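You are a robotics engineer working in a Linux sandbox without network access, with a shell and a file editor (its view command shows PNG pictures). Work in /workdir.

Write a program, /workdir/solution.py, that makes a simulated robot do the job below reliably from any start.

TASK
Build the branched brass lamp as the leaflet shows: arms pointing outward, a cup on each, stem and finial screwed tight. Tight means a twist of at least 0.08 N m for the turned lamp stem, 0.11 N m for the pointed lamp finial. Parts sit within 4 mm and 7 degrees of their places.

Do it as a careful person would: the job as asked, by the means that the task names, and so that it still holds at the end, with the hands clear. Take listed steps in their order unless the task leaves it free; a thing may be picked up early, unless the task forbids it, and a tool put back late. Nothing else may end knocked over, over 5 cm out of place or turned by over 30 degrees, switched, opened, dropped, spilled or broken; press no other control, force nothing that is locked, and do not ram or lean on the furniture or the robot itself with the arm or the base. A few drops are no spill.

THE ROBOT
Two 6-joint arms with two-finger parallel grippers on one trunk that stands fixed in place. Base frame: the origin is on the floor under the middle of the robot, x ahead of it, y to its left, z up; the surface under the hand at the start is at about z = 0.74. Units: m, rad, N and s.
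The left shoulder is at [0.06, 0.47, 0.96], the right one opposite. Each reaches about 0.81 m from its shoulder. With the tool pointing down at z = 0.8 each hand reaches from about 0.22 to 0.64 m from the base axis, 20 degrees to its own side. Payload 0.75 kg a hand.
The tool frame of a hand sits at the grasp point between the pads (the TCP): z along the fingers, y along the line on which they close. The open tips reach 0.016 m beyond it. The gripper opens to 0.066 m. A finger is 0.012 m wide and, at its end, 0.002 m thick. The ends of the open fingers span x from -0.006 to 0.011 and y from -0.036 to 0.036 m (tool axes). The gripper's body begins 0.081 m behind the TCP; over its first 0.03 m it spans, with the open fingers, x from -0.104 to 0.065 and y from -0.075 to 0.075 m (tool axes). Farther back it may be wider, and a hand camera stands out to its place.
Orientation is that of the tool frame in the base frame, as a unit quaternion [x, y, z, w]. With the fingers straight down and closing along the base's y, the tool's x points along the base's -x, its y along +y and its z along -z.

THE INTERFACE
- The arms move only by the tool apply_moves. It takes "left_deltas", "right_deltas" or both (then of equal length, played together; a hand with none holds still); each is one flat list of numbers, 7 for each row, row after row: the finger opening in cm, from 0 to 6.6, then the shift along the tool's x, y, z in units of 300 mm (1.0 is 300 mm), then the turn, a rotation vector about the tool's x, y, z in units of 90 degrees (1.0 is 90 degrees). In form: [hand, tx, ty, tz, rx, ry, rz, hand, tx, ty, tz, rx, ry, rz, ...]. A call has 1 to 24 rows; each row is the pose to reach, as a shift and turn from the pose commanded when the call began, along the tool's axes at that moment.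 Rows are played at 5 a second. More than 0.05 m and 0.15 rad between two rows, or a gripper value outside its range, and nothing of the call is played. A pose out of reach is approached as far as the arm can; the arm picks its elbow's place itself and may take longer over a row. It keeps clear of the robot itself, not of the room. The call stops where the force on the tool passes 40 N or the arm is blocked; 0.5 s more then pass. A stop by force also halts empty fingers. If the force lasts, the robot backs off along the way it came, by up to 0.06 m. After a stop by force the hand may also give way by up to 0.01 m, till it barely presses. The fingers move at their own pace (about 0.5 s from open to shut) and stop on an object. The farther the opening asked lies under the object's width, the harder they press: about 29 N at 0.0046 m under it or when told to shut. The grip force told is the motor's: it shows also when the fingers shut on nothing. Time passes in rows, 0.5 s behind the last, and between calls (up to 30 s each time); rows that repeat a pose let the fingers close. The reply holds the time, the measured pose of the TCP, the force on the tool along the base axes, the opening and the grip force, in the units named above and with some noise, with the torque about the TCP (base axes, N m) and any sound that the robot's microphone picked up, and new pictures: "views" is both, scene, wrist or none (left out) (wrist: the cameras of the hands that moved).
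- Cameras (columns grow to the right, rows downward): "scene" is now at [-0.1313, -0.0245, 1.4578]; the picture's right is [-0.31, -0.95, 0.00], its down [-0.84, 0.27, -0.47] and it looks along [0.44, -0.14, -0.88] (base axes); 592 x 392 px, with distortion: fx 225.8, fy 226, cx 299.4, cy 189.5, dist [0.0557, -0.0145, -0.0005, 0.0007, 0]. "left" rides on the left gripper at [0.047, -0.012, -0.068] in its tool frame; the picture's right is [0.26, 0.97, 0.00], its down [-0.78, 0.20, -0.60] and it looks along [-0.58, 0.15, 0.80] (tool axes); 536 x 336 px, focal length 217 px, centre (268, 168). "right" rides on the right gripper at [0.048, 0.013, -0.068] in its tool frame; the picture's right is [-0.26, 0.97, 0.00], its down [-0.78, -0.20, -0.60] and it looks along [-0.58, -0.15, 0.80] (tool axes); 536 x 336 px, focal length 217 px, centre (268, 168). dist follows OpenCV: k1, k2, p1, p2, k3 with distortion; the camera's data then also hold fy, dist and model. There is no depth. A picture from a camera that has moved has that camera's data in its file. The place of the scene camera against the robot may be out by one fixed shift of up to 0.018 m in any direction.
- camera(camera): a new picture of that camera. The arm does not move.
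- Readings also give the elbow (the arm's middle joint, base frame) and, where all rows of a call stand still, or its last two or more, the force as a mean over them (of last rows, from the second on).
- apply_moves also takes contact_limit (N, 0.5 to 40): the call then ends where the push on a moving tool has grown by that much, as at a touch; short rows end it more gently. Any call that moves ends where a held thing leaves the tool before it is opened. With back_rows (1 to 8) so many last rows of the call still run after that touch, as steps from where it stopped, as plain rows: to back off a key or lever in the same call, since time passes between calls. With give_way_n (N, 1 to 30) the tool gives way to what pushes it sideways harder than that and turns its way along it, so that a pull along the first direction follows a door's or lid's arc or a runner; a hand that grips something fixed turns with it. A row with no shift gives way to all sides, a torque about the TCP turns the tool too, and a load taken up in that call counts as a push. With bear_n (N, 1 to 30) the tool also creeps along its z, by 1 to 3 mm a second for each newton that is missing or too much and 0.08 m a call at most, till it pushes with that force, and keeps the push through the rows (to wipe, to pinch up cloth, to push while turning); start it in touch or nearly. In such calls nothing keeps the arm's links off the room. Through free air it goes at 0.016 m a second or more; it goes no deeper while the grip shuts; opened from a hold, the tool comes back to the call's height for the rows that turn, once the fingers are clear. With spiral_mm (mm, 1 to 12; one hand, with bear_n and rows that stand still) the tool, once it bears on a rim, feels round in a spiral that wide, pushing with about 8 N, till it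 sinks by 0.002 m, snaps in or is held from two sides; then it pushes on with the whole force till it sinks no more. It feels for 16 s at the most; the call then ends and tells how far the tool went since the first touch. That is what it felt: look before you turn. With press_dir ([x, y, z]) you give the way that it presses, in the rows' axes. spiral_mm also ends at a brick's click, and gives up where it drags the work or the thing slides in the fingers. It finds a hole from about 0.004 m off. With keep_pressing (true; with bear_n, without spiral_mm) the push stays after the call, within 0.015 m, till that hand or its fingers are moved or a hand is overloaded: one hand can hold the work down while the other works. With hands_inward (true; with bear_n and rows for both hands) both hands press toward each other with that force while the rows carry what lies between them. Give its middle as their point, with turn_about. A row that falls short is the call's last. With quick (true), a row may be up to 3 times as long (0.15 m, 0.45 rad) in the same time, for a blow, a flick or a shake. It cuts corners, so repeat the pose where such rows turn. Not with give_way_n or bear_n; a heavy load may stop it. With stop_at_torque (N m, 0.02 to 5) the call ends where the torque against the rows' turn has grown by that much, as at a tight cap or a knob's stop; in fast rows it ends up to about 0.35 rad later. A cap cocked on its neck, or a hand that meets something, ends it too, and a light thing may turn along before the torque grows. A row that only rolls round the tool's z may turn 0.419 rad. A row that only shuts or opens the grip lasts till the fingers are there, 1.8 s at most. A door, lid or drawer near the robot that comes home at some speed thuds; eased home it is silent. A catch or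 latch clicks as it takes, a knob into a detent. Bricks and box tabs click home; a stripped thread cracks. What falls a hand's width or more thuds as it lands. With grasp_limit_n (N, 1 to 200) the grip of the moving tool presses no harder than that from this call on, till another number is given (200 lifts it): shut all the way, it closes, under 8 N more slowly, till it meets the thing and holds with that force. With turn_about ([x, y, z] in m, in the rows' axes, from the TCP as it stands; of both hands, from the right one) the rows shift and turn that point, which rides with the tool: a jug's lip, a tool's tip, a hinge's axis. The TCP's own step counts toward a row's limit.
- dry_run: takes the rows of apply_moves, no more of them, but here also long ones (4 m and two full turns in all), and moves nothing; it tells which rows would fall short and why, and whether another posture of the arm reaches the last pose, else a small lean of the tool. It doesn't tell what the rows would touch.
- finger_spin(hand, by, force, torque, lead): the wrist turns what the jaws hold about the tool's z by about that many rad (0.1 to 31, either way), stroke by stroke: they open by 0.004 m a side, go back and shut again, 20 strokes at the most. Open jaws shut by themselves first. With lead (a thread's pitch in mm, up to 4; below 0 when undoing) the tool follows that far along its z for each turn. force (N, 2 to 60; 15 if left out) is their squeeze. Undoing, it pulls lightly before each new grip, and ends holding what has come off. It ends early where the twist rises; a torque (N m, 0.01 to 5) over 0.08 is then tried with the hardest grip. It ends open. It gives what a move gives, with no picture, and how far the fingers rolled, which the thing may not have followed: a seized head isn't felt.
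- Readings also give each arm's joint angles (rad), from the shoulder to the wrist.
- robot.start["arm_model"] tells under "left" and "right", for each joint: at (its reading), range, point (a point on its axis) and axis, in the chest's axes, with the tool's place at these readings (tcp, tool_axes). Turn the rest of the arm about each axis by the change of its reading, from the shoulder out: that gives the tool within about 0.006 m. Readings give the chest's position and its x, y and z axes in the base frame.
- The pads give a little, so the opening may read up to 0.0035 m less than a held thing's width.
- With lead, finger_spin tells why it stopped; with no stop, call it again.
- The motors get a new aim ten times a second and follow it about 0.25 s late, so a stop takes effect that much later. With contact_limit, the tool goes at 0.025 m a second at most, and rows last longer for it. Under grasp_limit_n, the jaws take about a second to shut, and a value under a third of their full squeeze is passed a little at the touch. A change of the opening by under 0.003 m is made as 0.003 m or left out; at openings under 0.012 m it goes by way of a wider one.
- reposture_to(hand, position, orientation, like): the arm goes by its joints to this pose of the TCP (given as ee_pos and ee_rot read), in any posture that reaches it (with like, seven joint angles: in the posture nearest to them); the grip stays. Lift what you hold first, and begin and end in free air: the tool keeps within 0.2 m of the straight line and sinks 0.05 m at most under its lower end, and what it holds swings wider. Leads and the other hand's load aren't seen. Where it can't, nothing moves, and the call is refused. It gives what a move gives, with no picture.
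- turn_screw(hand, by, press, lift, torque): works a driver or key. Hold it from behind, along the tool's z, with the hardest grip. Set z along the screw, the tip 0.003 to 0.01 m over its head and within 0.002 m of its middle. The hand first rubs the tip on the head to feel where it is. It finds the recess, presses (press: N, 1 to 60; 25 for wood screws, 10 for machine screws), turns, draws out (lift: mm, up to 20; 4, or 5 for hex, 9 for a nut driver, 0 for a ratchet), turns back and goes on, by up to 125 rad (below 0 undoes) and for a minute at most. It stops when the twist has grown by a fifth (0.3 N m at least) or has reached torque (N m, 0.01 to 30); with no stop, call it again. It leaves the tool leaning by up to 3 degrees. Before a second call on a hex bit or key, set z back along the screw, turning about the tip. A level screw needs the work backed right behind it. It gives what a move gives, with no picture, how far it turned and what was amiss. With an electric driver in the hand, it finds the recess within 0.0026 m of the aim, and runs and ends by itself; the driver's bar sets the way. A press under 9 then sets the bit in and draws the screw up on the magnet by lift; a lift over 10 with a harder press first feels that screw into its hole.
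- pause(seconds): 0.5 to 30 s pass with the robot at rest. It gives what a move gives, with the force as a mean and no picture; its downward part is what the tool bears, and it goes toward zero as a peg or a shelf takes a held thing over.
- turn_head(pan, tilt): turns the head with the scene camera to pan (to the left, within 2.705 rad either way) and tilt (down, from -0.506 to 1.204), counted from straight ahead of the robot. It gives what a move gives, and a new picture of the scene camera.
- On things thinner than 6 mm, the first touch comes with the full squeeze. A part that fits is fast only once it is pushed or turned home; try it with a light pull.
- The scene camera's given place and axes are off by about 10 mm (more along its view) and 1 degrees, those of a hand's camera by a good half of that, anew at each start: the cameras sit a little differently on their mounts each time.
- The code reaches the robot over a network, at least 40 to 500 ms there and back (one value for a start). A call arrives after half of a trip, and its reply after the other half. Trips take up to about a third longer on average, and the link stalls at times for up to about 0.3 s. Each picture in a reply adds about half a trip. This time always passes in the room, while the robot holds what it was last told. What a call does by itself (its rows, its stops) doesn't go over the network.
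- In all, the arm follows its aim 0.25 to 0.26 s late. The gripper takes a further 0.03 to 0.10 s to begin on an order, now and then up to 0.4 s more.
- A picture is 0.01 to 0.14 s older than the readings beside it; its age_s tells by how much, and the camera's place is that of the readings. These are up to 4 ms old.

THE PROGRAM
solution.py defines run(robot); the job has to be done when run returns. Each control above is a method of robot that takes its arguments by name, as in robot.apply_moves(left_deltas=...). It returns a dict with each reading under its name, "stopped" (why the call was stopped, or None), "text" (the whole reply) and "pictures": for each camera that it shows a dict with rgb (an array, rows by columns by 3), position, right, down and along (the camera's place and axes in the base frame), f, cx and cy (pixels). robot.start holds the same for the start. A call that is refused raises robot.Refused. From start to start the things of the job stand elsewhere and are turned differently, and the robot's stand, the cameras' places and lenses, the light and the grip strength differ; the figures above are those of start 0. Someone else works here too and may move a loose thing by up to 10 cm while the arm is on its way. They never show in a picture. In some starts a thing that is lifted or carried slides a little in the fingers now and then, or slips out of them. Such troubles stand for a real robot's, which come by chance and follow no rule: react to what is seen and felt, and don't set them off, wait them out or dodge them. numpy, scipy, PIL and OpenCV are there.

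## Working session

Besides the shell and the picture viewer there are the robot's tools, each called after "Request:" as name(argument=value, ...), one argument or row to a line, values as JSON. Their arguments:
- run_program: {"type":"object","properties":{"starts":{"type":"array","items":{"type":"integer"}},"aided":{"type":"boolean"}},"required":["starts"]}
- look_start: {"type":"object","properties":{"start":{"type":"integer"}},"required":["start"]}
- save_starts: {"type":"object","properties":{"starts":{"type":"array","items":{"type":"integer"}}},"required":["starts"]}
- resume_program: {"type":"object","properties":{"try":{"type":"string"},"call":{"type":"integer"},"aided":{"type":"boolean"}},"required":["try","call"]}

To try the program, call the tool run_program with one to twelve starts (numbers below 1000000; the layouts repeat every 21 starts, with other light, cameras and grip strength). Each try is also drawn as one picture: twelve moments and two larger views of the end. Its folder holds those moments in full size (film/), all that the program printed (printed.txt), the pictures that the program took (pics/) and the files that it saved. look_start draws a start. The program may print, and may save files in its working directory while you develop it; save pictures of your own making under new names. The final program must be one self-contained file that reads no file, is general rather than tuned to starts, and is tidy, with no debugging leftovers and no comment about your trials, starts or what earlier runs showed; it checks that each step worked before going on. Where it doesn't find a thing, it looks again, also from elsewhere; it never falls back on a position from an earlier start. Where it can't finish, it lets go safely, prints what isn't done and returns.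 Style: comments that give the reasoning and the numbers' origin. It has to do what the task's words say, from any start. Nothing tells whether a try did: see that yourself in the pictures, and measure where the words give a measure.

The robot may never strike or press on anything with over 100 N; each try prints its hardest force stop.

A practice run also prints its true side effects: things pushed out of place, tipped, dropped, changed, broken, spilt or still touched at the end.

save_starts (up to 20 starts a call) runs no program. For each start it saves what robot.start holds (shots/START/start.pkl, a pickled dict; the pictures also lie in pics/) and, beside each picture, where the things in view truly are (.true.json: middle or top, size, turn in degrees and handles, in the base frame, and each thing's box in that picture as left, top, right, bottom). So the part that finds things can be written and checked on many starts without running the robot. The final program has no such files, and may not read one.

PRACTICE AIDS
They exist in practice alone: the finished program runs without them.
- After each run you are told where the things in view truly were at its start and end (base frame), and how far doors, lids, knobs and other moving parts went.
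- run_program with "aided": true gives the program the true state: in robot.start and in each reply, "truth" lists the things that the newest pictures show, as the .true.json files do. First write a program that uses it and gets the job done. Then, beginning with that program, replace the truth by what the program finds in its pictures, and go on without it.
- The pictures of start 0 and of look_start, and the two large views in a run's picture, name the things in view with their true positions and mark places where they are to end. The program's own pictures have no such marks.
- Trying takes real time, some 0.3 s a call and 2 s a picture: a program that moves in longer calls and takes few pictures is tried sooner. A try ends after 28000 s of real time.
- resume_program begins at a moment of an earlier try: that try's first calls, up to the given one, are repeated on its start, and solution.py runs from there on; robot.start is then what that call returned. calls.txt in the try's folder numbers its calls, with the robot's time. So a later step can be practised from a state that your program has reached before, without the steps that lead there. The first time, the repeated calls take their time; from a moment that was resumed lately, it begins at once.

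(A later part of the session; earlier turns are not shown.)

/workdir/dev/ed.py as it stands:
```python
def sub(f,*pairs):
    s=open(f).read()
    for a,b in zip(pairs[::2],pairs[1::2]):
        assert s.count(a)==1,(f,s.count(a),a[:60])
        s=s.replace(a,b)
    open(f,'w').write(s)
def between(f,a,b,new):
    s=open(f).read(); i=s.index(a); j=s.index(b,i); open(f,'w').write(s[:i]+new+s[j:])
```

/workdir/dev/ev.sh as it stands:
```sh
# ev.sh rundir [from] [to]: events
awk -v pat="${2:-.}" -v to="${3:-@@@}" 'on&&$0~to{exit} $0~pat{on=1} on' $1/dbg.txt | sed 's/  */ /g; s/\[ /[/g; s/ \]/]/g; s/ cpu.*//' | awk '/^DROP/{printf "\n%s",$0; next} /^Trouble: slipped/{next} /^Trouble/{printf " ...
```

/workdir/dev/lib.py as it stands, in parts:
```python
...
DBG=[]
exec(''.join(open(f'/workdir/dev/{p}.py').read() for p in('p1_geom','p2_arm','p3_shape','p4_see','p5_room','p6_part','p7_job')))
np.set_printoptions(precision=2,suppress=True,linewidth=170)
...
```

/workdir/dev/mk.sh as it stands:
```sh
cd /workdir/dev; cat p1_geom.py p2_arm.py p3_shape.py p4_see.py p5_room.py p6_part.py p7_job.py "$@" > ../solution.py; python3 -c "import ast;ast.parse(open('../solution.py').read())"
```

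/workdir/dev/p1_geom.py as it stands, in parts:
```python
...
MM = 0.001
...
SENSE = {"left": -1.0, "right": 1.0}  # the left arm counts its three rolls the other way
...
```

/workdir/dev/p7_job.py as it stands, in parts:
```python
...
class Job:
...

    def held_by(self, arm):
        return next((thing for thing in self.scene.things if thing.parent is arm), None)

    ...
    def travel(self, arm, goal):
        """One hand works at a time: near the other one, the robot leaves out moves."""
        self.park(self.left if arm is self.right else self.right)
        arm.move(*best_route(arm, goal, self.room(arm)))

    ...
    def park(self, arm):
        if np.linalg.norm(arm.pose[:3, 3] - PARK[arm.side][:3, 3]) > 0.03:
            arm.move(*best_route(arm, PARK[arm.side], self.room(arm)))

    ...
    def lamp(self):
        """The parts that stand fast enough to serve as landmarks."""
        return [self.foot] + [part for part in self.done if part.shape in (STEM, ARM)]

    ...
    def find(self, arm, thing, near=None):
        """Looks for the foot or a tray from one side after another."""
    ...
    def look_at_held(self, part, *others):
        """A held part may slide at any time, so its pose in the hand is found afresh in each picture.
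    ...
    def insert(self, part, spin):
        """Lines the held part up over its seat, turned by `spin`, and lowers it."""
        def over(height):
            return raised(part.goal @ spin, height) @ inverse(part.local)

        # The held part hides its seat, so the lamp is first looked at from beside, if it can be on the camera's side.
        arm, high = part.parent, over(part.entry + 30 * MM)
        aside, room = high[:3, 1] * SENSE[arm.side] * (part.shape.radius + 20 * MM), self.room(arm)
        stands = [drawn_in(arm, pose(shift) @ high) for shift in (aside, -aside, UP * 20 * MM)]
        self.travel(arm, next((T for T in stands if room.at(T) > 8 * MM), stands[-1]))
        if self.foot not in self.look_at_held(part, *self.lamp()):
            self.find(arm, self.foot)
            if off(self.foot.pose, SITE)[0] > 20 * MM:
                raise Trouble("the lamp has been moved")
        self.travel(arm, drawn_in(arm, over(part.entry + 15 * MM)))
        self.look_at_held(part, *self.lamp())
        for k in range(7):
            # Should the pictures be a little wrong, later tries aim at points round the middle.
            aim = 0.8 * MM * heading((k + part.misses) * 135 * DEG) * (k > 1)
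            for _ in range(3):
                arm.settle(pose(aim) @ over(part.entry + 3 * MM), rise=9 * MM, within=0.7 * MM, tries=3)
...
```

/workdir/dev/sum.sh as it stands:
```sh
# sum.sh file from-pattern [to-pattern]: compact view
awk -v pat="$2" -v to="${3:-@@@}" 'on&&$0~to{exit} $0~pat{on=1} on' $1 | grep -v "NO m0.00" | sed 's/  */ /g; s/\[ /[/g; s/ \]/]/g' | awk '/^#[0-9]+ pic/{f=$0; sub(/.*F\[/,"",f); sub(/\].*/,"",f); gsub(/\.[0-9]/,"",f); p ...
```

```bash
cd /workdir/dev; cat > /tmp/e.py <<'E'
import sys; sys.path.insert(0,'/workdir/dev')
from ed import *
sub('p7_job.py','''        self.park(self.left if arm is self.right else self.right)
''','''        self.park(self.other(arm))
''','''    def held_by(self, arm):
''','''    def other(self, arm):
        return self.left if arm is self.right else self.right

    def held_by(self, arm):
''','''        # The held part hides its seat, so the lamp is first looked at from beside, if it can be on the camera's side.
        arm, high = part.parent, over(part.entry + 30 * MM)
        aside, room = high[:3, 1] * SENSE[arm.side] * (part.shape.radius + 20 * MM), self.room(arm)
''','''        # The held part hides its seat, so the lamp is first looked at from beside, if it can be on the camera's side.
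        # The dish fills the picture's middle and that side; to seek the lamp, the empty hand is needed then.
        arm, high, wide = part.parent, over(part.entry + 30 * MM), part is self.dish
        aside, room = high[:3, 1] * SENSE[arm.side] * (part.shape.radius + 20 * MM) * (-1.15 if wide else 1), self.room(arm)
''','''        if self.foot not in self.look_at_held(part, *self.lamp()):
            self.find(arm, self.foot)
''','''        if not {self.foot, self.stem} & set(self.look_at_held(part, *self.lamp())):
            self.find(self.other(arm) if wide else arm, self.foot)
''')
E
python3 /tmp/e.py; sh ev.sh ../runs/041_start40; grep "^==" ../runs/041_start40/dbg.txt | awk '{printf "%s %s %s%s; ", $2,$3,$4,($5~/cpu/?"":$5)}' | sed 's/cpu[0-9]*//g'
```

```text
 slide#26 slide#41 {right cost5 grip0 0/0 S} screw#90 {left cost13 grip0 1/0 S} {left cost8 grip0 0/0 S} {left cost11 grip0 1/0 S} {left cost7 grip1 6/5 S} {left cost1 grip0 1/1 S} {left cost3 grip0 0/0 S} {right cost14 grip9 1/0 S} {right cost1 grip0 0/0 S} screw#498 slide#584 review#601
#0 survey stemtray; #3 find foot; #9 find stemtray; #13 survey armtray; #16 find foot; #22 find armtray; #26 slide armtray; #39 find armtray; #41 slide foot; #58 find foot; #60 pick stem; #68 deliver stem; #68 insert stem; #75 lower stem; #85 lower stem; #90 screw stem; #137 pick arm1; #150 deliver arm1; #150 insert arm1; #160 lower arm1; #170 lower arm1; #181 pick arm2; #191 deliver arm2; #191 insert arm2; #200 lower arm2; #206 lower arm2; #217 pick arm3; #236 deliver arm3; #236 insert arm3; #252 lower arm3; #271 lower arm3; #279 lower arm3; #288 pick cup1; #297 deliver cup1; #297 insert cup1; #313 lower cup1; #325 lower cup1; #330 pick cup2; #338 deliver cup2; #338 insert cup2; #345 lower cup2; #353 lower cup2; #358 pick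 cup3; #367 deliver cup3; #367 insert cup3; #379 lower cup3; #389 lower cup3; #396 pick dish; #404 deliver dish; #404 insert dish; #417 lower dish; #434 lower dish; #441 lower dish; #447 lower dish; #465 pick finial; #475 deliver finial; #475 insert finial; #483 lower finial; #491 lower finial; #498 screw finial; #584 slide armtray; #599 find armtray; #601 review ; 
```

```bash
cd /workdir/dev; sh sum.sh ../runs/041_start40/dbg.txt "insert dish" "pick finial" | cut -c1-125 | head -40; awk '/screw finial/{on=1} on' ../runs/041_start40/dbg.txt | grep -E "tighten|finial|torque|twist" | cut -c1-140 | sed 's/  */ /g' | grep -v "NO m0.00" | head -60
```

```text
== #404 insert dish cpu62
#407 pic141 F-3, -9, -3 | dish ok m0.87 err[-1.4 -4.7 0.9] tilt 2
#409 pic142 F-3, -6, -2 | dish ok m0.91 tilt 1 SEAT[-2.6 -2.5 43.5][0.8 -0.1]
#413 pic143 F0, -0, 0 | dish ok m0.89 tilt 1 SEAT[-0.7 0.3 37.1][-0.1 0.2]
#417 pic144 F-0, -3, -0 | dish ok m0.90 tilt 1 SEAT[0.1 0.2 36.4][-0.1 0.2]
== #417 lower dish cpu63
#419 pic145 F0, 1, 0 | dish ok m0.91 tilt 1 SEAT[-0.3 0.2 34.6][-0.1 0.1]
#421 pic146 F-1, -2, -0 | dish ok m0.89 tilt 1 SEAT[-0.1 0.2 34.6][-0.2 0.2]
#423 pic147 F-1, -1, 4 | dish ok m0.90 tilt 1 SEAT[-0. 0.4 34.5][-0.2 0.1]
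#425 pic148 F-1, -1, 6 | dish ok m0.91 tilt 1 SEAT[0.2 0.4 34.4][0.6 0.3]
#430 pic149 F-2, -1, 1 | dish ok m0.90 tilt 1 SEAT[-1.4 -0.3 33.3][0.4 0.4]
#434 pic150 F-1, -2, 0 | dish ok m0.90 tilt 1 SEAT[-0.1 0.5 34.8][-0. 0.3]
== #434 lower dish cpu65
#436 pic151 F0, 3, 6 | dish ok m0.90 tilt 1 SEAT[0. 0.1 34.2][-0. 0.3]
#441 pic152 F-0, 1, 1 | dish ok m0.90 tilt 1 SEAT[-0.7 -1.1 35.1][-0.1 0.2]
== #441 lower dish cpu65
#443 pic153 F0, 0, 1 | dish ok m0.91 tilt 1 SEAT[-0.5 -0.9 35.2][-0.2 0.1]
#445 pic154 F-0, 2, 0 | dish ok m0.91 tilt 1 SEAT[-1.7 -0.8 31.6][0.7 0.2]
#447 pic155 F-3, -7, -2 | dish ok m0.91 tilt 2 SEAT[-2.1 -0.5 27.9][1.2 0.2]
== #447 lower dish cpu66
#449 pic156 F-1, -3, 0 | dish ok m0.91 tilt 2 SEAT[-1.6 -0.6 23.9][1.5 0.3]
#451 pic157 F-4, -7, 1 | dish ok m0.91 tilt 2 SEAT[-1.6 0. 21.6][1.9 0.3]
#453 pic158 F-1, -3, 3 | dish ok m0.90 tilt 2 SEAT[0.1 0.2 18.6][1.7 0.3]
#455 pic159 F-2, -4, 3 | dish ok m0.90 tilt 2 SEAT[0.2 0.1 16.2][1.7 0.3]
#457 pic160 F-3, -4, 3 | dish ok m0.90 tilt 2 SEAT[0.5 0.3 10.6][1.7 0.3]
#459 pic161 F-1, -3, 3 | dish ok m0.88 tilt 2 SEAT[-1.2 -0.1 4.8][1.7 0.3]
#461 pic162 F-1, -4, 4 | dish ok m0.90 tilt 2 SEAT[0.3 0.1 2.5][1.4 0.3]
#465 pic163 F3, 6, 0 | foot ok m0.94 err[-0.7 -3.7 0.8] tilt 0 yaw-1
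== #498 screw finial cpu74
 check finial ok m0.86 n97 d[ 0.3 -1.1 1.8 -0.3 -1. 0.1] err[ 1. -3.4 -0.6] tilt 0 SEAT[-0.2 -0.7 7.5][ 0.5 -0.5]
 check finial ok m0.86 n95 d[ 0.3 -0.1 0.8 0.1 -0.2 0.1] err[ 1. -3.4 -0.4] tilt 0 SEAT[-0.2 -0.7 7.7][ 0.4 -0.6]
 check finial ok m0.85 n102 d[ 0.3 -0.3 -0.2 0.5 0.2 0. ] err[ 1.5 -3.1 0.2] tilt 0 SEAT[-0. -0.6 7.3][ 0.6 -0.8]
 check finial ok m0.81 n95 d[ 0. -0.4 0.2 -0.3 -0.2 -0. ] err[ 1.6 -3.1 0.1] tilt 0 SEAT[ 0.1 -0.7 7.2][ 0.5 -0.7]
 check finial ok m0.78 n98 d[-0.4 0.4 -3.6 -1.1 -0.3 -0.1] err[ 1.6 -3. -0.3] tilt 0 SEAT[ 0. -0.8 4.8][ 0.1 -0.2]
 check finial ok m0.87 n100 d[ 0.1 0.1 1.1 0.3 -0.1 0. ] err[ 1.7 -3. 0.3] tilt 0 SEAT[ 0.1 -0.6 5.4][ 0.1 -0.3]
 check finial ok m0.87 n101 d[ 0.1 -0. -0.1 0.5 0. 0. ] err[ 2.3 -2.7 1.3] tilt 0 SEAT[ 0.1 -0.4 5.4][ 0.3 -0.6]
 check finial ok m0.87 n92 d[ 0.1 0.1 0.2 -0.1 -0.1 -0. ] err[ 2.1 -2.8 1.2] tilt 0 SEAT[ 0.2 -0.4 5.3][ 0.2 -0.6]
 check finial ok m0.84 n97 d[-0.2 0.1 -1.1 0.4 0.3 0. ] err[ 2.4 -2.7 1.4] tilt 0 SEAT[ 0. -0.4 4.5][ 0.6 -0.7]
 check finial ok m0.80 n91 d[-0. 0. -0.3 -0.2 -0.2 -0. ] err[ 2.3 -2.7 1.2] tilt 0 SEAT[ 0. -0.5 4.3][ 0.4 -0.7]
 check finial ok m0.86 n101 d[ 0.1 0.5 -0.9 0.3 0.1 -0. ] err[ 2.8 -2.5 1.5] tilt 0 SEAT[-0. -0.2 3.6][ 0.7 -0.8]
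 check finial ok m0.79 n95 d[ 0. 0.1 -0.4 0. -0.1 0. ] err[ 2.8 -2.5 1.5] tilt 0 SEAT[-0.1 -0.1 3.6][ 0.6 -0.8]
 check finial ok m0.84 n95 d[-0. -0.1 0.3 -0.2 0. -0. ] err[ 2.7 -2.7 1.6] tilt 0 SEAT[ 0.1 -0.1 3.7][ 0.7 -0.7]
 check finial ok m0.89 n100 d[ 0.1 -0.2 -1. -0.2 -0.2 0. ] err[ 3. -2.6 1.7] tilt 0 SEAT[ 0.2 -0.1 2.8][ 0.5 -0.7]
 check finial ok m0.81 n93 d[-0.2 0.3 0.1 0. 0.2 -0. ] err[ 2.9 -2.5 2. ] tilt 0 SEAT[-0.1 -0.2 3.1][ 0.5 -0.7]
 check finial ok m0.85 n98 d[ 0.3 -0.1 -1.7 -0.2 -0.1 -0. ] err[ 2.7 -2.6 1.6] tilt 0 SEAT[ 0.2 -0.1 1.7][ 0.4 -0.6]
 check finial ok m0.80 n95 d[-0.1 0.1 -0.3 -0.1 0. 0. ] err[ 2.5 -2.6 1.2] tilt 0 SEAT[ 0.1 -0.1 1.3][ 0.5 -0.6]
 #570 apply_moves stopped in row 6 (right hand): the torque grew by the amount asked; th stopped in row 6 (right hand): the torque grew by 
 check finial ok m0.79 n96 d[-0.3 0.2 -0.3 0. -0.3 0. ] err[ 3.1 -2.6 1.3] tilt 0 SEAT[-0.1 -0.1 1.4][ 0.3 -0.7]
 check finial ok m0.81 n96 d[-0.1 0.1 -0. -0.1 0.1 -0. ] err[ 3. -2.3 1.2] tilt 0 SEAT[-0.2 -0.3 1.3][ 0.3 -0.7]
 #578 apply_moves stopped in row 6 (right hand): the torque grew by the amount asked; th stopped in row 6 (right hand): the torque grew by 
 tighten True [-0.16, 0.2, 0.37]
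 check finial ok m0.86 n98 d[ 0.1 0.1 -0. -0.2 0. -0. ] err[ 2.9 -2.6 1.3] tilt 0 SEAT[-0.2 -0.1 1.4][ 0.3 -0.5]
 check finial ok m0.88 n72 d[-0.1 0.4 -1.3 -1.4 1.2 0. ] err[ 2.3 -3.4 0.2] tilt 0 SEAT[-0.3 -0.4 0.7][0.5 0.7]
 check finial ok m0.89 n76 d[-0.1 -1.2 0.3 -0.2 -0.9 0.1] err[ 1.6 -4. 0.3] tilt 0 SEAT[-0.4 -0.7 1.1][0. 0.5]
```

```bash
cd /workdir/dev; sh mk.sh dbg.py; python3 -c "import ast;ast.parse(open('/workdir/solution.py').read())"
```

```text
(no output)
```

Request:
run_program(
  starts=[26,23,24,25,27,28,42,43,44,45,46,47],
  aided=true,
)

```text
start 26: the program ran to its end; ended at 1313 s after 562 calls; force stops 0; side effects: none; picture: runs/042_start26/film.png
truly, at the start (base frame, m): brass lamp foot middle [0.449, -0.22, 0.783], turned -69.0 degrees; curved lamp arm middle [0.535, 0.05, 0.773], turned -10.0 degrees; small lamp cup middle [0.438, 0.075, 0.76], turned -100.0 degrees; curved lamp arm middle [0.525, -0.004, 0.773], turned -10.0 degrees; small lamp cup middle [0.427, 0.014, 0.76], turned -100.0 degrees; curved lamp arm middle [0.515, -0.058, 0.773], turned -10.0 degrees; small lamp cup middle [0.416, -0.046, 0.76], turned -100.0 degrees; five-spout lamp dish middle [0.442, -0.467, 0.756], turned -66.0 degrees; turned lamp stem middle [0.517, -0.389, 0.795], turned -66.0 degrees; pointed lamp finial middle [0.55, -0.462, 0.772], turned -66.0 degrees; lamp arm tray middle [0.486, 0.003, 0.753], turned -100.0 degrees; lamp stem tray middle [0.481, -0.449, 0.748], turned -66.0 degrees
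truly, at the end (base frame, m): brass lamp foot middle [0.286, 0.012, 0.783], turned -81.0 degrees; curved lamp arm middle [0.265, -0.042, 0.821], turned -111.0 degrees; small lamp cup middle [0.255, -0.069, 0.849], turned -103.0 degrees; curved lamp arm middle [0.25, 0.058, 0.821], turned 129.0 degrees; small lamp cup middle [0.232, 0.08, 0.849], turned -111.0 degrees; curved lamp arm middle [0.344, 0.021, 0.821], turned 9.0 degrees; small lamp cup middle [0.373, 0.026, 0.849], turned -74.0 degrees; five-spout lamp dish middle [0.287, 0.013, 0.894], turned -12.0 degrees; turned lamp stem middle [0.286, 0.012, 0.866], turned -9.0 degrees; pointed lamp finial middle [0.286, 0.012, 0.932], turned -10.0 degrees; lamp stem tray middle [0.48, -0.45, 0.748], turned -66.0 degrees; rosewood cloth box middle [0.517, 0.615, 0.768], turned -90.0 degrees
#368 Trouble: the dish has slipped out of the fingers
#562 The lamp is built.

start 23: the program ran to its end; ended at 1109 s after 554 calls; force stops 18, the hardest at 40 N; side effects: lamp dish is still touched; lamp finial is still touched; picture: runs/042_start23/film.png
truly, at the start (base frame, m): brass lamp foot middle [0.501, -0.017, 0.783], turned -114.0 degrees; curved lamp arm middle [0.586, 0.269, 0.773], turned -5.0 degrees; small lamp cup middle [0.487, 0.284, 0.76], turned -95.0 degrees; curved lamp arm middle [0.581, 0.214, 0.773], turned -5.0 degrees; small lamp cup middle [0.482, 0.222, 0.76], turned -95.0 degrees; curved lamp arm middle [0.577, 0.16, 0.773], turned -5.0 degrees; small lamp cup middle [0.477, 0.161, 0.76], turned -95.0 degrees; five-spout lamp dish middle [0.493, -0.259, 0.756], turned -71.0 degrees; turned lamp stem middle [0.575, -0.189, 0.795], turned -71.0 degrees;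 pointed lamp finial middle [0.6, -0.265, 0.772], turned -71.0 degrees; lamp arm tray middle [0.542, 0.217, 0.753], turned -95.0 degrees; lamp stem tray middle [0.532, -0.246, 0.748], turned -71.0 degrees
truly, at the end (base frame, m): brass lamp foot middle [0.278, -0.17, 0.792], turned -124.0 degrees; curved lamp arm middle [0.229, -0.201, 0.83], turned -153.0 degrees; small lamp cup middle [0.205, -0.219, 0.858], turned -92.0 degrees; curved lamp arm middle [0.284, -0.117, 0.836], turned 86.0 degrees; small lamp cup middle [0.289, -0.092, 0.868], turned -153.0 degrees; curved lamp arm middle [0.329, -0.207, 0.821], turned -33.0 degrees; small lamp cup middle [0.356, -0.227, 0.845], turned -134.0 degrees; five-spout lamp dish middle [0.287, -0.185, 0.902], turned -62.0 degrees; turned lamp stem middle [0.284, -0.181, 0.874], turned -87.0 degrees; pointed lamp finial middle [0.29, -0.19, 0.942], turned 179.0 degrees; lamp stem tray middle [0.53, -0.247, 0.748], turned -71.0 degrees; lamp arm tray middle [0.528, 0.255, 0.753], turned -86.0 degrees
6.7 mm over its seat, loose
#515 Trouble: the right arm was stopped: stopped in row 3 (right hand): the force on the tool passed its limit at 40 N (the readings ar
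#519 Trouble: the right arm was stopped: stopped in row 3 (right hand): the force on the tool passed its limit at 40 N (the readings ar
#523 Trouble: the right arm was stopped: stopped in row 3 (right hand): the force on the tool passed its limit at 40 N (the readings ar
#525 Trouble: the right arm was stopped: stopped in row 3 (right hand): the force on the tool passed its limit at 40 N (the readings ar
#527 Trouble: the right arm was stopped: stopped in row 2 (right hand): the force on the tool passed its limit at 40 N (the readings ar
#529 Trouble: the right arm was stopped: stopped in row 2 (right hand): the force on the tool passed its limit at 40 N (the readings ar
#531 Trouble: the right arm was stopped: stopped in row 2 (right hand): the force on the tool passed its limit at 40 N (the readings ar
#535 Trouble: the right arm was stopped: stopped in row 2 (right hand): the force on the tool passed its limit at 40 N (the readings ar
#537 Trouble: the right arm was stopped: stopped in row 11 (right hand): the force on the tool passed its limit at 40 N (the readings a
#539 Trouble: the right arm was stopped: stopped in row 4 (right hand): the force on the tool passed its limit at 40 N (the readings ar
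#541 Trouble: the right arm was stopped: stopped in row 2 (right hand): the force on the tool passed its limit at 40 N (the readings ar
#543 Trouble: the right arm was stopped: stopped in row 2 (right hand): the force on the tool passed its limit at 40 N (the readings ar
#545 Trouble: the right arm was stopped: stopped in row 2 (right hand): the force on the tool passed its limit at 40 N (the readings ar
#547 Given up, because the right arm was stopped: stopped in row 2 (right hand): the force on the tool passed its limit at 40 N (the re
#548 Trouble: the right arm was stopped: stopped in row 4 (right hand): the force on the tool passed its limit at 40 N (the readings ar
#550 Trouble: the right arm was stopped: stopped in row 4 (right hand): the force on the tool passed its limit at 40 N (the readings ar
#552 Trouble: the right arm was stopped: stopped in row 4 (right hand): the force on the tool passed its limit at 40 N (the readings ar
#554 The hands aren't clear, because the right arm was stopped: stopped in row 14 (right hand): the force on the tool passed its limit 
#554 Not fitted: finial

start 24: the program ran to its end; ended at 1579 s after 601 calls; force stops 0; side effects: none; picture: runs/042_start24/film.png
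truly, at the start (base frame, m): brass lamp foot middle [0.536, -0.046, 0.783], turned -106.0 degrees; curved lamp arm middle [0.573, 0.256, 0.773], turned 6.0 degrees; small lamp cup middle [0.473, 0.252, 0.76], turned -84.0 degrees; curved lamp arm middle [0.578, 0.201, 0.773], turned 6.0 degrees; small lamp cup middle [0.479, 0.191, 0.76], turned -84.0 degrees; curved lamp arm middle [0.584, 0.146, 0.773], turned 6.0 degrees; small lamp cup middle [0.486, 0.13, 0.76], turned -84.0 degrees; five-spout lamp dish middle [0.504, -0.239, 0.756], turned -92.0 degrees; turned lamp stem middle [0.606, -0.203, 0.795], turned -92.0 degrees; pointed lamp finial middle [0.603, -0.283, 0.772], turned -92.0 degrees; lamp stem tray middle [0.546, -0.241, 0.748], turned -92.0 degrees; rosewood cloth box middle [0.567, 0.815, 0.768], turned -90.0 degrees; lamp arm tray middle [0.539, 0.197, 0.753], turned -84.0 degrees
truly, at the end (base frame, m): brass lamp foot middle [0.281, 0.016, 0.783], turned -80.0 degrees; curved lamp arm middle [0.261, -0.039, 0.821], turned -110.0 degrees; small lamp cup middle [0.251, -0.066, 0.849], turned -31.0 degrees; curved lamp arm middle [0.244, 0.061, 0.821], turned 130.0 degrees; small lamp cup middle [0.225, 0.083, 0.849], turned -102.0 degrees; curved lamp arm middle [0.339, 0.026, 0.821], turned 10.0 degrees; small lamp cup middle [0.368, 0.031, 0.849], turned -104.0 degrees; five-spout lamp dish middle [0.281, 0.016, 0.894], turned -60.0 degrees; turned lamp stem middle [0.281, 0.016, 0.866], turned -53.0 degrees; pointed lamp finial middle [0.281, 0.016, 0.932], turned -47.0 degrees; lamp stem tray middle [0.546, -0.241, 0.748], turned -92.0 degrees; lamp arm tray middle [0.536, 0.21, 0.753], turned -83.0 degrees
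#601 The lamp is built.

start 25: the program ran to its end; ended at 1306 s after 629 calls; force stops 0; side effects: none; picture: runs/042_start25/film.png
truly, at the start (base frame, m): brass lamp foot middle [0.468, -0.182, 0.783], turned -77.0 degrees; curved lamp arm middle [0.519, 0.123, 0.773], turned 4.0 degrees; small lamp cup middle [0.419, 0.122, 0.76], turned -86.0 degrees; curved lamp arm middle [0.523, 0.068, 0.773], turned 4.0 degrees; small lamp cup middle [0.423, 0.061, 0.76], turned -86.0 degrees; curved lamp arm middle [0.527, 0.013, 0.773], turned 4.0 degrees; small lamp cup middle [0.428, -0.001, 0.76], turned -86.0 degrees; five-spout lamp dish middle [0.447, -0.407, 0.756], turned -91.0 degrees; turned lamp stem middle [0.548, -0.369, 0.795], turned -91.0 degrees; pointed lamp finial middle [0.546, -0.449, 0.772], turned -91.0 degrees; lamp arm tray middle [0.483, 0.065, 0.753], turned -86.0 degrees; lamp stem tray middle [0.489, -0.408, 0.748], turned -91.0 degrees; branched lamp leaflet middle [0.73, -0.158, 0.873], turned -86.0 degrees
truly, at the end (base frame, m): brass lamp foot middle [0.287, 0.017, 0.783], turned -80.0 degrees; curved lamp arm middle [0.266, -0.038, 0.821], turned -110.0 degrees; small lamp cup middle [0.256, -0.065, 0.849], turned -112.0 degrees; curved lamp arm middle [0.249, 0.062, 0.821], turned 130.0 degrees; small lamp cup middle [0.231, 0.085, 0.849], turned -111.0 degrees; curved lamp arm middle [0.344, 0.027, 0.821], turned 10.0 degrees; small lamp cup middle [0.373, 0.032, 0.849], turned -80.0 degrees; five-spout lamp dish middle [0.287, 0.018, 0.894], turned -47.0 degrees; turned lamp stem middle [0.287, 0.017, 0.866], turned -39.0 degrees; pointed lamp finial middle [0.287, 0.017, 0.932], turned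 -33.0 degrees; lamp stem tray middle [0.487, -0.408, 0.748], turned -92.0 degrees; rosewood cloth box middle [0.517, 0.665, 0.768], turned -90.0 degrees; lamp arm tray middle [0.495, 0.082, 0.753], turned -85.0 degrees
#629 The lamp is built.

start 27: the program ran to its end; ended at 1125 s after 523 calls; force stops 0; side effects: none; picture: runs/042_start27/film.png
truly, at the start (base frame, m): brass lamp foot middle [0.471, -0.176, 0.783], turned -81.0 degrees; curved lamp arm middle [0.51, 0.132, 0.773], turned 8.0 degrees; small lamp cup middle [0.411, 0.124, 0.76], turned -82.0 degrees; curved lamp arm middle [0.518, 0.077, 0.773], turned 8.0 degrees; small lamp cup middle [0.419, 0.063, 0.76], turned -82.0 degrees; curved lamp arm middle [0.526, 0.023, 0.773], turned 8.0 degrees; small lamp cup middle [0.428, 0.002, 0.76], turned -82.0 degrees; five-spout lamp dish middle [0.446, -0.379, 0.756], turned -89.0 degrees; turned lamp stem middle [0.545, -0.337, 0.795], turned -89.0 degrees; pointed lamp finial middle [0.547, -0.417, 0.772], turned -89.0 degrees; lamp arm tray middle [0.479, 0.072, 0.753], turned -82.0 degrees; lamp stem tray middle [0.488, -0.378, 0.748], turned -89.0 degrees
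truly, at the end (base frame, m): brass lamp foot middle [0.295, 0.011, 0.783], turned -85.0 degrees; curved lamp arm middle [0.27, -0.042, 0.821], turned -115.0 degrees; small lamp cup middle [0.257, -0.068, 0.849], turned -98.0 degrees; curved lamp arm middle [0.262, 0.059, 0.821], turned 125.0 degrees; small lamp cup middle [0.246, 0.083, 0.849], turned -116.0 degrees; curved lamp arm middle [0.353, 0.015, 0.821], turned 5.0 degrees; small lamp cup middle [0.383, 0.017, 0.849], turned -72.0 degrees; five-spout lamp dish middle [0.295, 0.01, 0.894], turned -39.0 degrees; turned lamp stem middle [0.295, 0.011, 0.866], turned -45.0 degrees; pointed lamp finial middle [0.295, 0.011, 0.932], turned -35.0 degrees; lamp stem tray middle [0.484, -0.378, 0.748], turned -89.0 degrees; rosewood cloth box middle [0.517, 0.665, 0.768], turned -90.0 degrees; lamp arm tray middle [0.489, 0.086, 0.753], turned -81.0 degrees
#523 The lamp is built.

start 28: the program ran to its end; ended at 1275 s after 587 calls; force stops 0; side effects: none; picture: runs/042_start28/film.png
truly, at the start (base frame, m): brass lamp foot middle [0.533, -0.144, 0.783], turned -56.0 degrees; curved lamp arm middle [0.57, 0.184, 0.773], turned 2.0 degrees; small lamp cup middle [0.47, 0.188, 0.76], turned -88.0 degrees; curved lamp arm middle [0.571, 0.129, 0.773], turned 2.0 degrees; small lamp cup middle [0.472, 0.127, 0.76], turned -88.0 degrees; curved lamp arm middle [0.573, 0.074, 0.773], turned 2.0 degrees; small lamp cup middle [0.473, 0.065, 0.76], turned -88.0 degrees; five-spout lamp dish middle [0.492, -0.365, 0.756], turned -89.0 degrees; turned lamp stem middle [0.592, -0.323, 0.795], turned -89.0 degrees; pointed lamp finial middle [0.593, -0.403, 0.772], turned -89.0 degrees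; lamp arm tray middle [0.532, 0.128, 0.753], turned -88.0 degrees; lamp stem tray middle [0.534, -0.364, 0.748], turned -89.0 degrees
truly, at the end (base frame, m): brass lamp foot middle [0.299, 0.007, 0.783], turned -82.0 degrees; curved lamp arm middle [0.277, -0.047, 0.821], turned -112.0 degrees; small lamp cup middle [0.266, -0.074, 0.849], turned -111.0 degrees; curved lamp arm middle [0.263, 0.053, 0.821], turned 128.0 degrees; small lamp cup middle [0.245, 0.076, 0.849], turned -117.0 degrees; curved lamp arm middle [0.357, 0.015, 0.821], turned 8.0 degrees; small lamp cup middle [0.386, 0.02, 0.849], turned -104.0 degrees; five-spout lamp dish middle [0.298, 0.008, 0.894], turned -36.0 degrees; turned lamp stem middle [0.299, 0.007, 0.866], turned -41.0 degrees; pointed lamp finial middle [0.299, 0.007, 0.932], turned -38.0 degrees; lamp stem tray middle [0.532, -0.365, 0.748], turned -89.0 degrees; lamp arm tray middle [0.532, 0.144, 0.753], turned -88.0 degrees
#587 The lamp is built.

start 42: the program ran to its end; ended at 1104 s after 485 calls; force stops 0; side effects: none; picture: runs/042_start42/film.png
truly, at the start (base frame, m): brass lamp foot middle [0.445, -0.035, 0.783], turned -77.0 degrees; curved lamp arm middle [0.526, 0.252, 0.773], turned 3.0 degrees; small lamp cup middle [0.426, 0.254, 0.76], turned -87.0 degrees; curved lamp arm middle [0.529, 0.197, 0.773], turned 3.0 degrees; small lamp cup middle [0.429, 0.192, 0.76], turned -87.0 degrees; curved lamp arm middle [0.531, 0.142, 0.773], turned 3.0 degrees; small lamp cup middle [0.432, 0.131, 0.76], turned -87.0 degrees; five-spout lamp dish middle [0.441, -0.259, 0.756], turned -94.0 degrees; turned lamp stem middle [0.543, -0.226, 0.795], turned -94.0 degrees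; pointed lamp finial middle [0.538, -0.305, 0.772], turned -94.0 degrees; lamp arm tray middle [0.489, 0.195, 0.753], turned -87.0 degrees; lamp stem tray middle [0.482, -0.262, 0.748], turned -94.0 degrees; branched lamp leaflet middle [0.733, -0.008, 0.873], turned -88.0 degrees
truly, at the end (base frame, m): brass lamp foot middle [0.284, 0.008, 0.783], turned -82.0 degrees; curved lamp arm middle [0.263, -0.046, 0.821], turned -112.0 degrees; small lamp cup middle [0.252, -0.074, 0.849], turned -113.0 degrees; curved lamp arm middle [0.248, 0.054, 0.821], turned 128.0 degrees; small lamp cup middle [0.23, 0.077, 0.849], turned -113.0 degrees; curved lamp arm middle [0.342, 0.017, 0.821], turned 8.0 degrees; small lamp cup middle [0.372, 0.021, 0.849], turned -91.0 degrees; five-spout lamp dish middle [0.284, 0.009, 0.894], turned -50.0 degrees; turned lamp stem middle [0.284, 0.008, 0.866], turned -54.0 degrees; pointed lamp finial middle [0.284, 0.008, 0.932], turned -67.0 degrees; lamp stem tray middle [0.481, -0.262, 0.748], turned -94.0 degrees; lamp arm tray middle [0.489, 0.195, 0.753], turned -87.0 degrees
#485 The lamp is built.

start 43: the program ran to its end; ended at 1147 s after 529 calls; force stops 0; side effects: none; picture: runs/042_start43/film.png
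truly, at the start (base frame, m): brass lamp foot middle [0.444, -0.23, 0.783], turned -107.0 degrees; curved lamp arm middle [0.537, 0.065, 0.773], turned -5.0 degrees; small lamp cup middle [0.439, 0.081, 0.76], turned -95.0 degrees; curved lamp arm middle [0.532, 0.01, 0.773], turned -5.0 degrees; small lamp cup middle [0.433, 0.019, 0.76], turned -95.0 degrees; curved lamp arm middle [0.527, -0.045, 0.773], turned -5.0 degrees; small lamp cup middle [0.427, -0.042, 0.76], turned -95.0 degrees; five-spout lamp dish middle [0.451, -0.421, 0.756], turned -90.0 degrees; turned lamp stem middle [0.551, -0.382, 0.795], turned -90.0 degrees; pointed lamp finial middle [0.551, -0.462, 0.772], turned -90.0 degrees; lamp arm tray middle [0.493, 0.014, 0.753], turned -95.0 degrees; lamp stem tray middle [0.493, -0.421, 0.748], turned -90.0 degrees; branched lamp leaflet middle [0.742, -0.205, 0.873], turned -94.0 degrees
truly, at the end (base frame, m): brass lamp foot middle [0.299, 0.009, 0.783], turned -82.0 degrees; curved lamp arm middle [0.277, -0.045, 0.821], turned -112.0 degrees; small lamp cup middle [0.267, -0.073, 0.849], turned -115.0 degrees; curved lamp arm middle [0.263, 0.055, 0.821], turned 128.0 degrees; small lamp cup middle [0.245, 0.078, 0.849], turned -114.0 degrees; curved lamp arm middle [0.357, 0.018, 0.821], turned 8.0 degrees; small lamp cup middle [0.386, 0.022, 0.849], turned -68.0 degrees; five-spout lamp dish middle [0.299, 0.01, 0.894], turned -51.0 degrees; turned lamp stem middle [0.299, 0.009, 0.866], turned -33.0 degrees; pointed lamp finial middle [0.299, 0.009, 0.932], turned -28.0 degrees; lamp stem tray middle [0.49, -0.421, 0.748], turned -90.0 degrees; rosewood cloth box middle [0.517, 0.615, 0.768], turned -90.0 degrees
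#51 Trouble: the foot wasn't where it was expected
#529 The lamp is built.

start 44: the program ran to its end; ended at 1371 s after 563 calls; force stops 0; side effects: none; picture: runs/042_start44/film.png
truly, at the start (base frame, m): brass lamp foot middle [0.501, -0.017, 0.783], turned -114.0 degrees; curved lamp arm middle [0.586, 0.269, 0.773], turned -4.0 degrees; small lamp cup middle [0.487, 0.284, 0.76], turned -94.0 degrees; curved lamp arm middle [0.581, 0.215, 0.773], turned -4.0 degrees; small lamp cup middle [0.482, 0.222, 0.76], turned -94.0 degrees; curved lamp arm middle [0.577, 0.16, 0.773], turned -4.0 degrees; small lamp cup middle [0.477, 0.161, 0.76], turned -94.0 degrees; five-spout lamp dish middle [0.493, -0.259, 0.756], turned -71.0 degrees; turned lamp stem middle [0.575, -0.189, 0.795], turned -71.0 degrees; pointed lamp finial middle [0.6, -0.265, 0.772], turned -71.0 degrees; lamp stem tray middle [0.533, -0.245, 0.748], turned -71.0 degrees; lamp arm tray middle [0.542, 0.218, 0.753], turned -94.0 degrees
truly, at the end (base frame, m): brass lamp foot middle [0.287, 0.018, 0.783], turned -81.0 degrees; curved lamp arm middle [0.266, -0.036, 0.821], turned -111.0 degrees; small lamp cup middle [0.256, -0.064, 0.849], turned -136.0 degrees; curved lamp arm middle [0.25, 0.063, 0.821], turned 129.0 degrees; small lamp cup middle [0.231, 0.086, 0.849], turned -108.0 degrees; curved lamp arm middle [0.344, 0.028, 0.821], turned 9.0 degrees; small lamp cup middle [0.374, 0.033, 0.849], turned -100.0 degrees; five-spout lamp dish middle [0.287, 0.018, 0.894], turned -32.0 degrees; turned lamp stem middle [0.287, 0.018, 0.866], turned -32.0 degrees; pointed lamp finial middle [0.287, 0.018, 0.932], turned -37.0 degrees; lamp stem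 tray middle [0.531, -0.246, 0.748], turned -72.0 degrees; lamp arm tray middle [0.539, 0.232, 0.753], turned -94.0 degrees
#563 The lamp is built.

start 45: the program ran to its end; ended at 1384 s after 648 calls; force stops 0; side effects: none; picture: runs/042_start45/film.png
truly, at the start (base frame, m): brass lamp foot middle [0.536, -0.046, 0.783], turned -106.0 degrees; curved lamp arm middle [0.573, 0.255, 0.773], turned 6.0 degrees; small lamp cup middle [0.473, 0.252, 0.76], turned -84.0 degrees; curved lamp arm middle [0.578, 0.201, 0.773], turned 6.0 degrees; small lamp cup middle [0.479, 0.191, 0.76], turned -84.0 degrees; curved lamp arm middle [0.584, 0.146, 0.773], turned 6.0 degrees; small lamp cup middle [0.486, 0.129, 0.76], turned -84.0 degrees; five-spout lamp dish middle [0.504, -0.24, 0.756], turned -92.0 degrees; turned lamp stem middle [0.606, -0.204, 0.795], turned -92.0 degrees; pointed lamp finial middle [0.603, -0.284, 0.772], turned -92.0 degrees; lamp arm tray middle [0.539, 0.197, 0.753], turned -84.0 degrees; lamp stem tray middle [0.546, -0.241, 0.748], turned -92.0 degrees
truly, at the end (base frame, m): brass lamp foot middle [0.286, 0.013, 0.783], turned -83.0 degrees; curved lamp arm middle [0.264, -0.041, 0.821], turned -113.0 degrees; small lamp cup middle [0.253, -0.068, 0.849], turned -122.0 degrees; curved lamp arm middle [0.251, 0.06, 0.821], turned 127.0 degrees; small lamp cup middle [0.234, 0.083, 0.849], turned -105.0 degrees; curved lamp arm middle [0.344, 0.02, 0.821], turned 7.0 degrees; small lamp cup middle [0.374, 0.023, 0.849], turned -96.0 degrees; five-spout lamp dish middle [0.286, 0.013, 0.894], turned 11.0 degrees; turned lamp stem middle [0.286, 0.013, 0.866], turned -63.0 degrees; pointed lamp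 finial middle [0.286, 0.013, 0.932], turned -48.0 degrees; lamp stem tray middle [0.544, -0.241, 0.748], turned -93.0 degrees; lamp arm tray middle [0.539, 0.208, 0.753], turned -84.0 degrees
#443 Trouble: the right arm was stopped: stopped in row 6 (right hand): the held thing left the tool; the commanded pose is now the mea
#648 The lamp is built.

start 46: the program ran to its end; ended at 1353 s after 545 calls; force stops 0; side effects: none; picture: runs/042_start46/film.png
truly, at the start (base frame, m): brass lamp foot middle [0.468, -0.182, 0.783], turned -77.0 degrees; curved lamp arm middle [0.519, 0.123, 0.773], turned 4.0 degrees; small lamp cup middle [0.419, 0.122, 0.76], turned -86.0 degrees; curved lamp arm middle [0.523, 0.068, 0.773], turned 4.0 degrees; small lamp cup middle [0.423, 0.061, 0.76], turned -86.0 degrees; curved lamp arm middle [0.527, 0.013, 0.773], turned 4.0 degrees; small lamp cup middle [0.428, -0.001, 0.76], turned -86.0 degrees; five-spout lamp dish middle [0.447, -0.407, 0.756], turned -91.0 degrees; turned lamp stem middle [0.548, -0.369, 0.795], turned -91.0 degrees; pointed lamp finial middle [0.546, -0.449, 0.772], turned -91.0 degrees; lamp stem tray middle [0.489, -0.408, 0.748], turned -91.0 degrees; lamp arm tray middle [0.483, 0.065, 0.753], turned -86.0 degrees; branched lamp leaflet middle [0.73, -0.158, 0.873], turned -86.0 degrees
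truly, at the end (base frame, m): brass lamp foot middle [0.286, 0.02, 0.783], turned -80.0 degrees; curved lamp arm middle [0.266, -0.035, 0.821], turned -110.0 degrees; small lamp cup middle [0.256, -0.062, 0.849], turned -27.0 degrees; curved lamp arm middle [0.248, 0.065, 0.821], turned 130.0 degrees; small lamp cup middle [0.23, 0.087, 0.849], turned -120.0 degrees; curved lamp arm middle [0.343, 0.03, 0.821], turned 10.0 degrees; small lamp cup middle [0.372, 0.035, 0.849], turned -62.0 degrees; five-spout lamp dish middle [0.286, 0.02, 0.894], turned -36.0 degrees; turned lamp stem middle [0.286, 0.02, 0.866], turned -30.0 degrees; pointed lamp finial middle [0.286, 0.02, 0.932], turned -22.0 degrees; lamp stem tray middle [0.486, -0.409, 0.748], turned -91.0 degrees; rosewood cloth box middle [0.517, 0.665, 0.768], turned -90.0 degrees
#545 The lamp is built.

start 47: the program ran to its end; ended at 1295 s after 545 calls; force stops 0; side effects: none; picture: runs/042_start47/film.png
truly, at the start (base frame, m): brass lamp foot middle [0.449, -0.22, 0.783], turned -69.0 degrees; curved lamp arm middle [0.535, 0.05, 0.773], turned -10.0 degrees; small lamp cup middle [0.438, 0.075, 0.76], turned -100.0 degrees; curved lamp arm middle [0.525, -0.004, 0.773], turned -10.0 degrees; small lamp cup middle [0.427, 0.014, 0.76], turned -100.0 degrees; curved lamp arm middle [0.515, -0.058, 0.773], turned -10.0 degrees; small lamp cup middle [0.416, -0.046, 0.76], turned -100.0 degrees; five-spout lamp dish middle [0.442, -0.467, 0.756], turned -66.0 degrees; turned lamp stem middle [0.517, -0.389, 0.795], turned -66.0 degrees; pointed lamp finial middle [0.55, -0.462, 0.772], turned -66.0 degrees; lamp arm tray middle [0.486, 0.003, 0.753], turned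 -100.0 degrees; lamp stem tray middle [0.481, -0.449, 0.748], turned -66.0 degrees
truly, at the end (base frame, m): brass lamp foot middle [0.285, 0.014, 0.783], turned -79.0 degrees; curved lamp arm middle [0.265, -0.041, 0.821], turned -109.0 degrees; small lamp cup middle [0.256, -0.068, 0.849], turned -14.0 degrees; curved lamp arm middle [0.247, 0.059, 0.821], turned 131.0 degrees; small lamp cup middle [0.228, 0.081, 0.849], turned -107.0 degrees; small lamp cup middle [0.371, 0.031, 0.849], turned -63.0 degrees; five-spout lamp dish middle [0.285, 0.015, 0.894], turned -7.0 degrees; turned lamp stem middle [0.285, 0.014, 0.866], turned -4.0 degrees; pointed lamp finial middle [0.285, 0.014, 0.932], turned -7.0 degrees; lamp stem tray middle [0.479, -0.449, 0.748], turned -66.0 degrees; rosewood cloth box middle [0.517, 0.615, 0.768], turned -90.0 degrees
#545 The lamp is built.
```

```bash
cd /workdir/dev; cat ../runs/042_start23/printed.txt | head -4 | cut -c1-200; awk '/insert finial/{on=1} on' ../runs/042_start23/dbg.txt | grep -E "^==|pic|finial|stopped|Trouble|foot" | grep -v "NO m0.00" | sed 's/  */ /g; s/\[ /[/g' | sed 's/ d\[[^]]*\]//' | cut -c1-130 | head -90
```

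```text
#504 Trouble: the finial stays 6.7 mm over its seat, loose
#515 Trouble: the right arm was stopped: stopped in row 3 (right hand): the force on the tool passed its limit at 40 N (the readings ar
#519 Trouble: the right arm was stopped: stopped in row 3 (right hand): the force on the tool passed its limit at 40 N (the readings ar
#523 Trouble: the right arm was stopped: stopped in row 3 (right hand): the force on the tool passed its limit at 40 N (the readings ar
== #454 insert finial cpu68
#457 pic170 r t911 at[241.4 31.4 964.6] w19.8 F[-4.5, -9.6, -2.8] 
 check finial ok m0.93 n61 err[2.6 -3. 1.9] tilt 3
 check foot ok m0.92 n118 err[2.4 -4.6 0.8] tilt 0 yaw-2
#459 pic171 r t914 at[293.1 7.3 952.5] w19.8 F[5.7, 12.6, 1.5] 
 check finial ok m0.90 n61 err[3.3 -4.2 0.9] tilt 0 SEAT[1.5 -4.2 22.9][0.3 0.1]
 check foot ok m0.97 n33 err[2.4 -5.4 0.8] tilt 0 yaw-2
#462 pic172 r t922 at[288.8 9.4 945. ] w19.8 F[0.5, 2.2, 1.8] 
 check finial ok m0.90 n61 err[3.1 -4. 0.3] tilt 1 SEAT[0.2 0.3 15.3][0.1 0. ]
 check foot ok m0.97 n33 err[2.2 -5.4 0.8] tilt 0 yaw-2
== #462 lower finial cpu69
#464 pic173 r t924 at[288.6 8.5 942.1] w19.8 F[0.7, 2.2, 2.0] 
 check finial ok m0.85 n65 err[3.1 -4.5 -0.4] tilt 0 SEAT[-1.4 -0.1 11.6][2.5 0.2]
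 check foot ok m0.97 n35 err[2.3 -5.4 0.8] tilt 0 yaw-2
#466 pic174 r t927 at[289.1 9. 938.1] w19.8 F[-3.3, -6.2, -3.1] 
 check finial ok m0.90 n62 err[2.7 -3.9 -0.3] tilt 0 SEAT[-0.4 0.2 7.7][2. -0.2]
 check foot ok m0.94 n33 err[2.4 -5.4 -0.2] tilt 0 yaw-2
== #466 lower finial cpu70
#468 pic175 r t930 at[289.5 9.5 938. ] w19.8 F[0.6, 2.9, 8.5] 
 check finial ok m0.92 n61 err[3.1 -4.5 -0.3] tilt 0 SEAT[0.2 0.2 7.8][2.2 -0.1]
 check foot ok m0.97 n34 err[2.4 -5.4 0.8] tilt 0 yaw-2
#471 pic176 r t934 at[289.5 9.4 982.3] w66.0 F[-5.0, -11.3, -4.3] 
 check foot ok m0.94 n32 err[2.4 -5.4 0.8] tilt 0 yaw-2
 check finial ok m0.84 n74 err[2.9 -5. -0.4] tilt 0 SEAT[0.5 0.2 7.6][0.4 -0.6]
== #471 screw finial cpu70
#476 pic177 r t948 at[289.6 10.8 941.7] w66.0 F[-1.4, -1.4, 0.4] 
 check foot ok m0.97 n32 err[2.3 -5.3 0.8] tilt 0 yaw-2
 check finial ok m0.94 n112 err[2.4 -5. 1.3] tilt 0 SEAT[0.1 0.2 9.3][0.1 -0.2]
#481 pic178 r t961 at[290.9 10. 938.2] w66.0 F[1.4, 1.9, 0.5] 
 check foot ok m0.97 n33 err[2.2 -5.1 0.7] tilt 0 yaw-2
 check finial ok m0.84 n119 err[2.7 -4.9 2.1] tilt 0 SEAT[0.3 0.1 9.2][0. -0.1]
#483 pic179 r t966 at[290.1 10.5 943.2] w66.0 F[0.3, 1.0, 3.3] 
 check foot ok m0.95 n33 err[2.6 -5.2 0.7] tilt 0 yaw-1
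 check finial ok m0.84 n112 err[2.8 -4.8 2.4] tilt 0 SEAT[0.3 0.2 9.4][0.1 -0.1]
#488 pic180 r t978 at[289.1 9.3 938.2] w66.0 F[-3.2, -3.9, -0.2] 
 check foot ok m0.98 n30 err[2.3 -5. 0.7] tilt 0 yaw-1
 check finial ok m0.88 n118 err[2.6 -4.8 3.5] tilt 0 SEAT[0.3 0.2 8.6][-0. -0.1]
#492 pic181 r t990 at[289.7 10.2 944.4] w66.0 F[-0.6, 0.7, 1.9] 
 check foot ok m0.97 n32 err[2.5 -5.2 0.7] tilt 0 yaw-1
 check finial ok m0.87 n112 err[2.6 -4.8 3.6] tilt 0 SEAT[0.3 0.2 8.6][0.1 -0.2]
#497 pic182 r t1003 at[290.4 9.6 938.7] w65.6 F[-1.0, 1.2, 1.3] 
 check foot ok m0.90 n34 err[2.3 -5.2 0.7] tilt 0 yaw-1
 check finial ok m0.88 n116 err[2.8 -4.8 3.5] tilt 0 SEAT[0.3 0.3 7.6][0.3 -0.2]
#499 pic183 r t1007 at[290.1 9.9 939.8] w65.6 F[-0.6, 0.3, 2.4] 
 check foot ok m0.94 n32 err[2.6 -5.3 0.7] tilt 0 yaw-1
 check finial ok m0.82 n113 err[2.7 -4.8 3.4] tilt 0 SEAT[0.3 0.3 7.5][0.3 -0.2]
#504 pic184 r t1020 at[290. 9.7 935.9] w65.8 F[0.0, -0.7, 0.3] 
 check foot ok m0.94 n32 err[2.7 -5.6 0.7] tilt 0 yaw-1
 check finial ok m0.90 n120 err[3. -4.9 3.6] tilt 0 SEAT[0.3 0.4 6.7][0.4 -0.1]
== #504 recover cpu73
Trouble: the finial stays 6.7 mm over its seat, loose
== #504 pick finial cpu73
#507 pic185 r t1028 at[290.6 10.7 994.9] w65.8 F[-4.6, -10.7, -3.4] 
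 check foot ok m0.96 n26 err[2.9 -5.4 0.7] tilt 0 yaw-2
 check finial ok m0.92 n64 err[2.7 -5.6 3.3] tilt 0 SEAT[-0.4 0. 6.4][0.2 0.1]
#509 pic186 r t1033 at[289.5 8.9 939.5] w65.8 F[0.4, 0.0, 1.6] 
 check foot ok m1.00 n33 err[2.9 -5.4 0.7] tilt 0 yaw-2
 check finial ok m0.85 n109 err[2.8 -5.5 2.9] tilt 0 SEAT[-0. -0.1 6. ][-0.1 0.2]
#512 pic187 r t1037 at[288.5 5.7 961.3] w21.8 F[-6.5, -13.8, -21.2] 
 check finial ok m0.95 n66 err[2.9 -5.4 3.3] tilt 0 SEAT[-2.6 -1.5 28.3][-0.5 -0.1]
== #512 deliver finial cpu74
== #512 insert finial cpu74
#514 pic188 r t1039 at[243. 27.2 959.2] w21.8 F[-5.9, -16.5, -21.8] 
 check finial ok m0.94 n67 err[3.2 -4.4 3.3] tilt 1 SEAT[-21.5 45.4 25.5][-0.5 -0.6]
 check foot NO m0.29 n102
== #514 find foot cpu74
 #515 apply_moves stopped in row 3 (right hand): the force on the tool passed its limit stops so far: 1, the hardest at 40 N | sto
== #515 recover cpu75
Trouble: the right arm was stopped: stopped in row 3 (right hand): the force on the tool passed its limit at 40 N (the readings ar
== #516 deliver finial cpu75
== #516 insert finial cpu75
#518 pic189 r t1043 at[242. 28.4 958.4] w21.8 F[-1.8, -6.0, -16.8] 
 check finial ok m0.95 n59 err[3.3 -5. 3.5] tilt 0 SEAT[-21.2 46.8 24.7][-0.6 -0.3]
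 check foot NO m0.23 n97
== #518 find foot cpu75
 #519 apply_moves stopped in row 3 (right hand): the force on the tool passed its limit stops so far: 2, the hardest at 40 N | sto
== #519 recover cpu75
Trouble: the right arm was stopped: stopped in row 3 (right hand): the force on the tool passed its limit at 40 N (the readings ar
== #520 deliver finial cpu75
== #520 insert finial cpu75
#522 pic190 r t1048 at[242.3 27.1 967.4] w21.8 F[-6.0, -15.7, -21.9] 
 check finial ok m0.95 n61 err[3.5 -5.5 2.6] tilt 1
 check foot NO m0.25 n91
== #522 find foot cpu76
 #523 apply_moves stopped in row 3 (right hand): the force on the tool passed its limit stops so far: 3, the hardest at 40 N | sto
== #523 recover cpu76
Trouble: the right arm was stopped: stopped in row 3 (right hand): the force on the tool passed its limit at 40 N (the readings ar
== #524 deliver finial cpu76
== #524 insert finial cpu76
 #525 apply_moves stopped in row 3 (right hand): the force on the tool passed its limit stops so far: 4, the hardest at 40 N | sto
```

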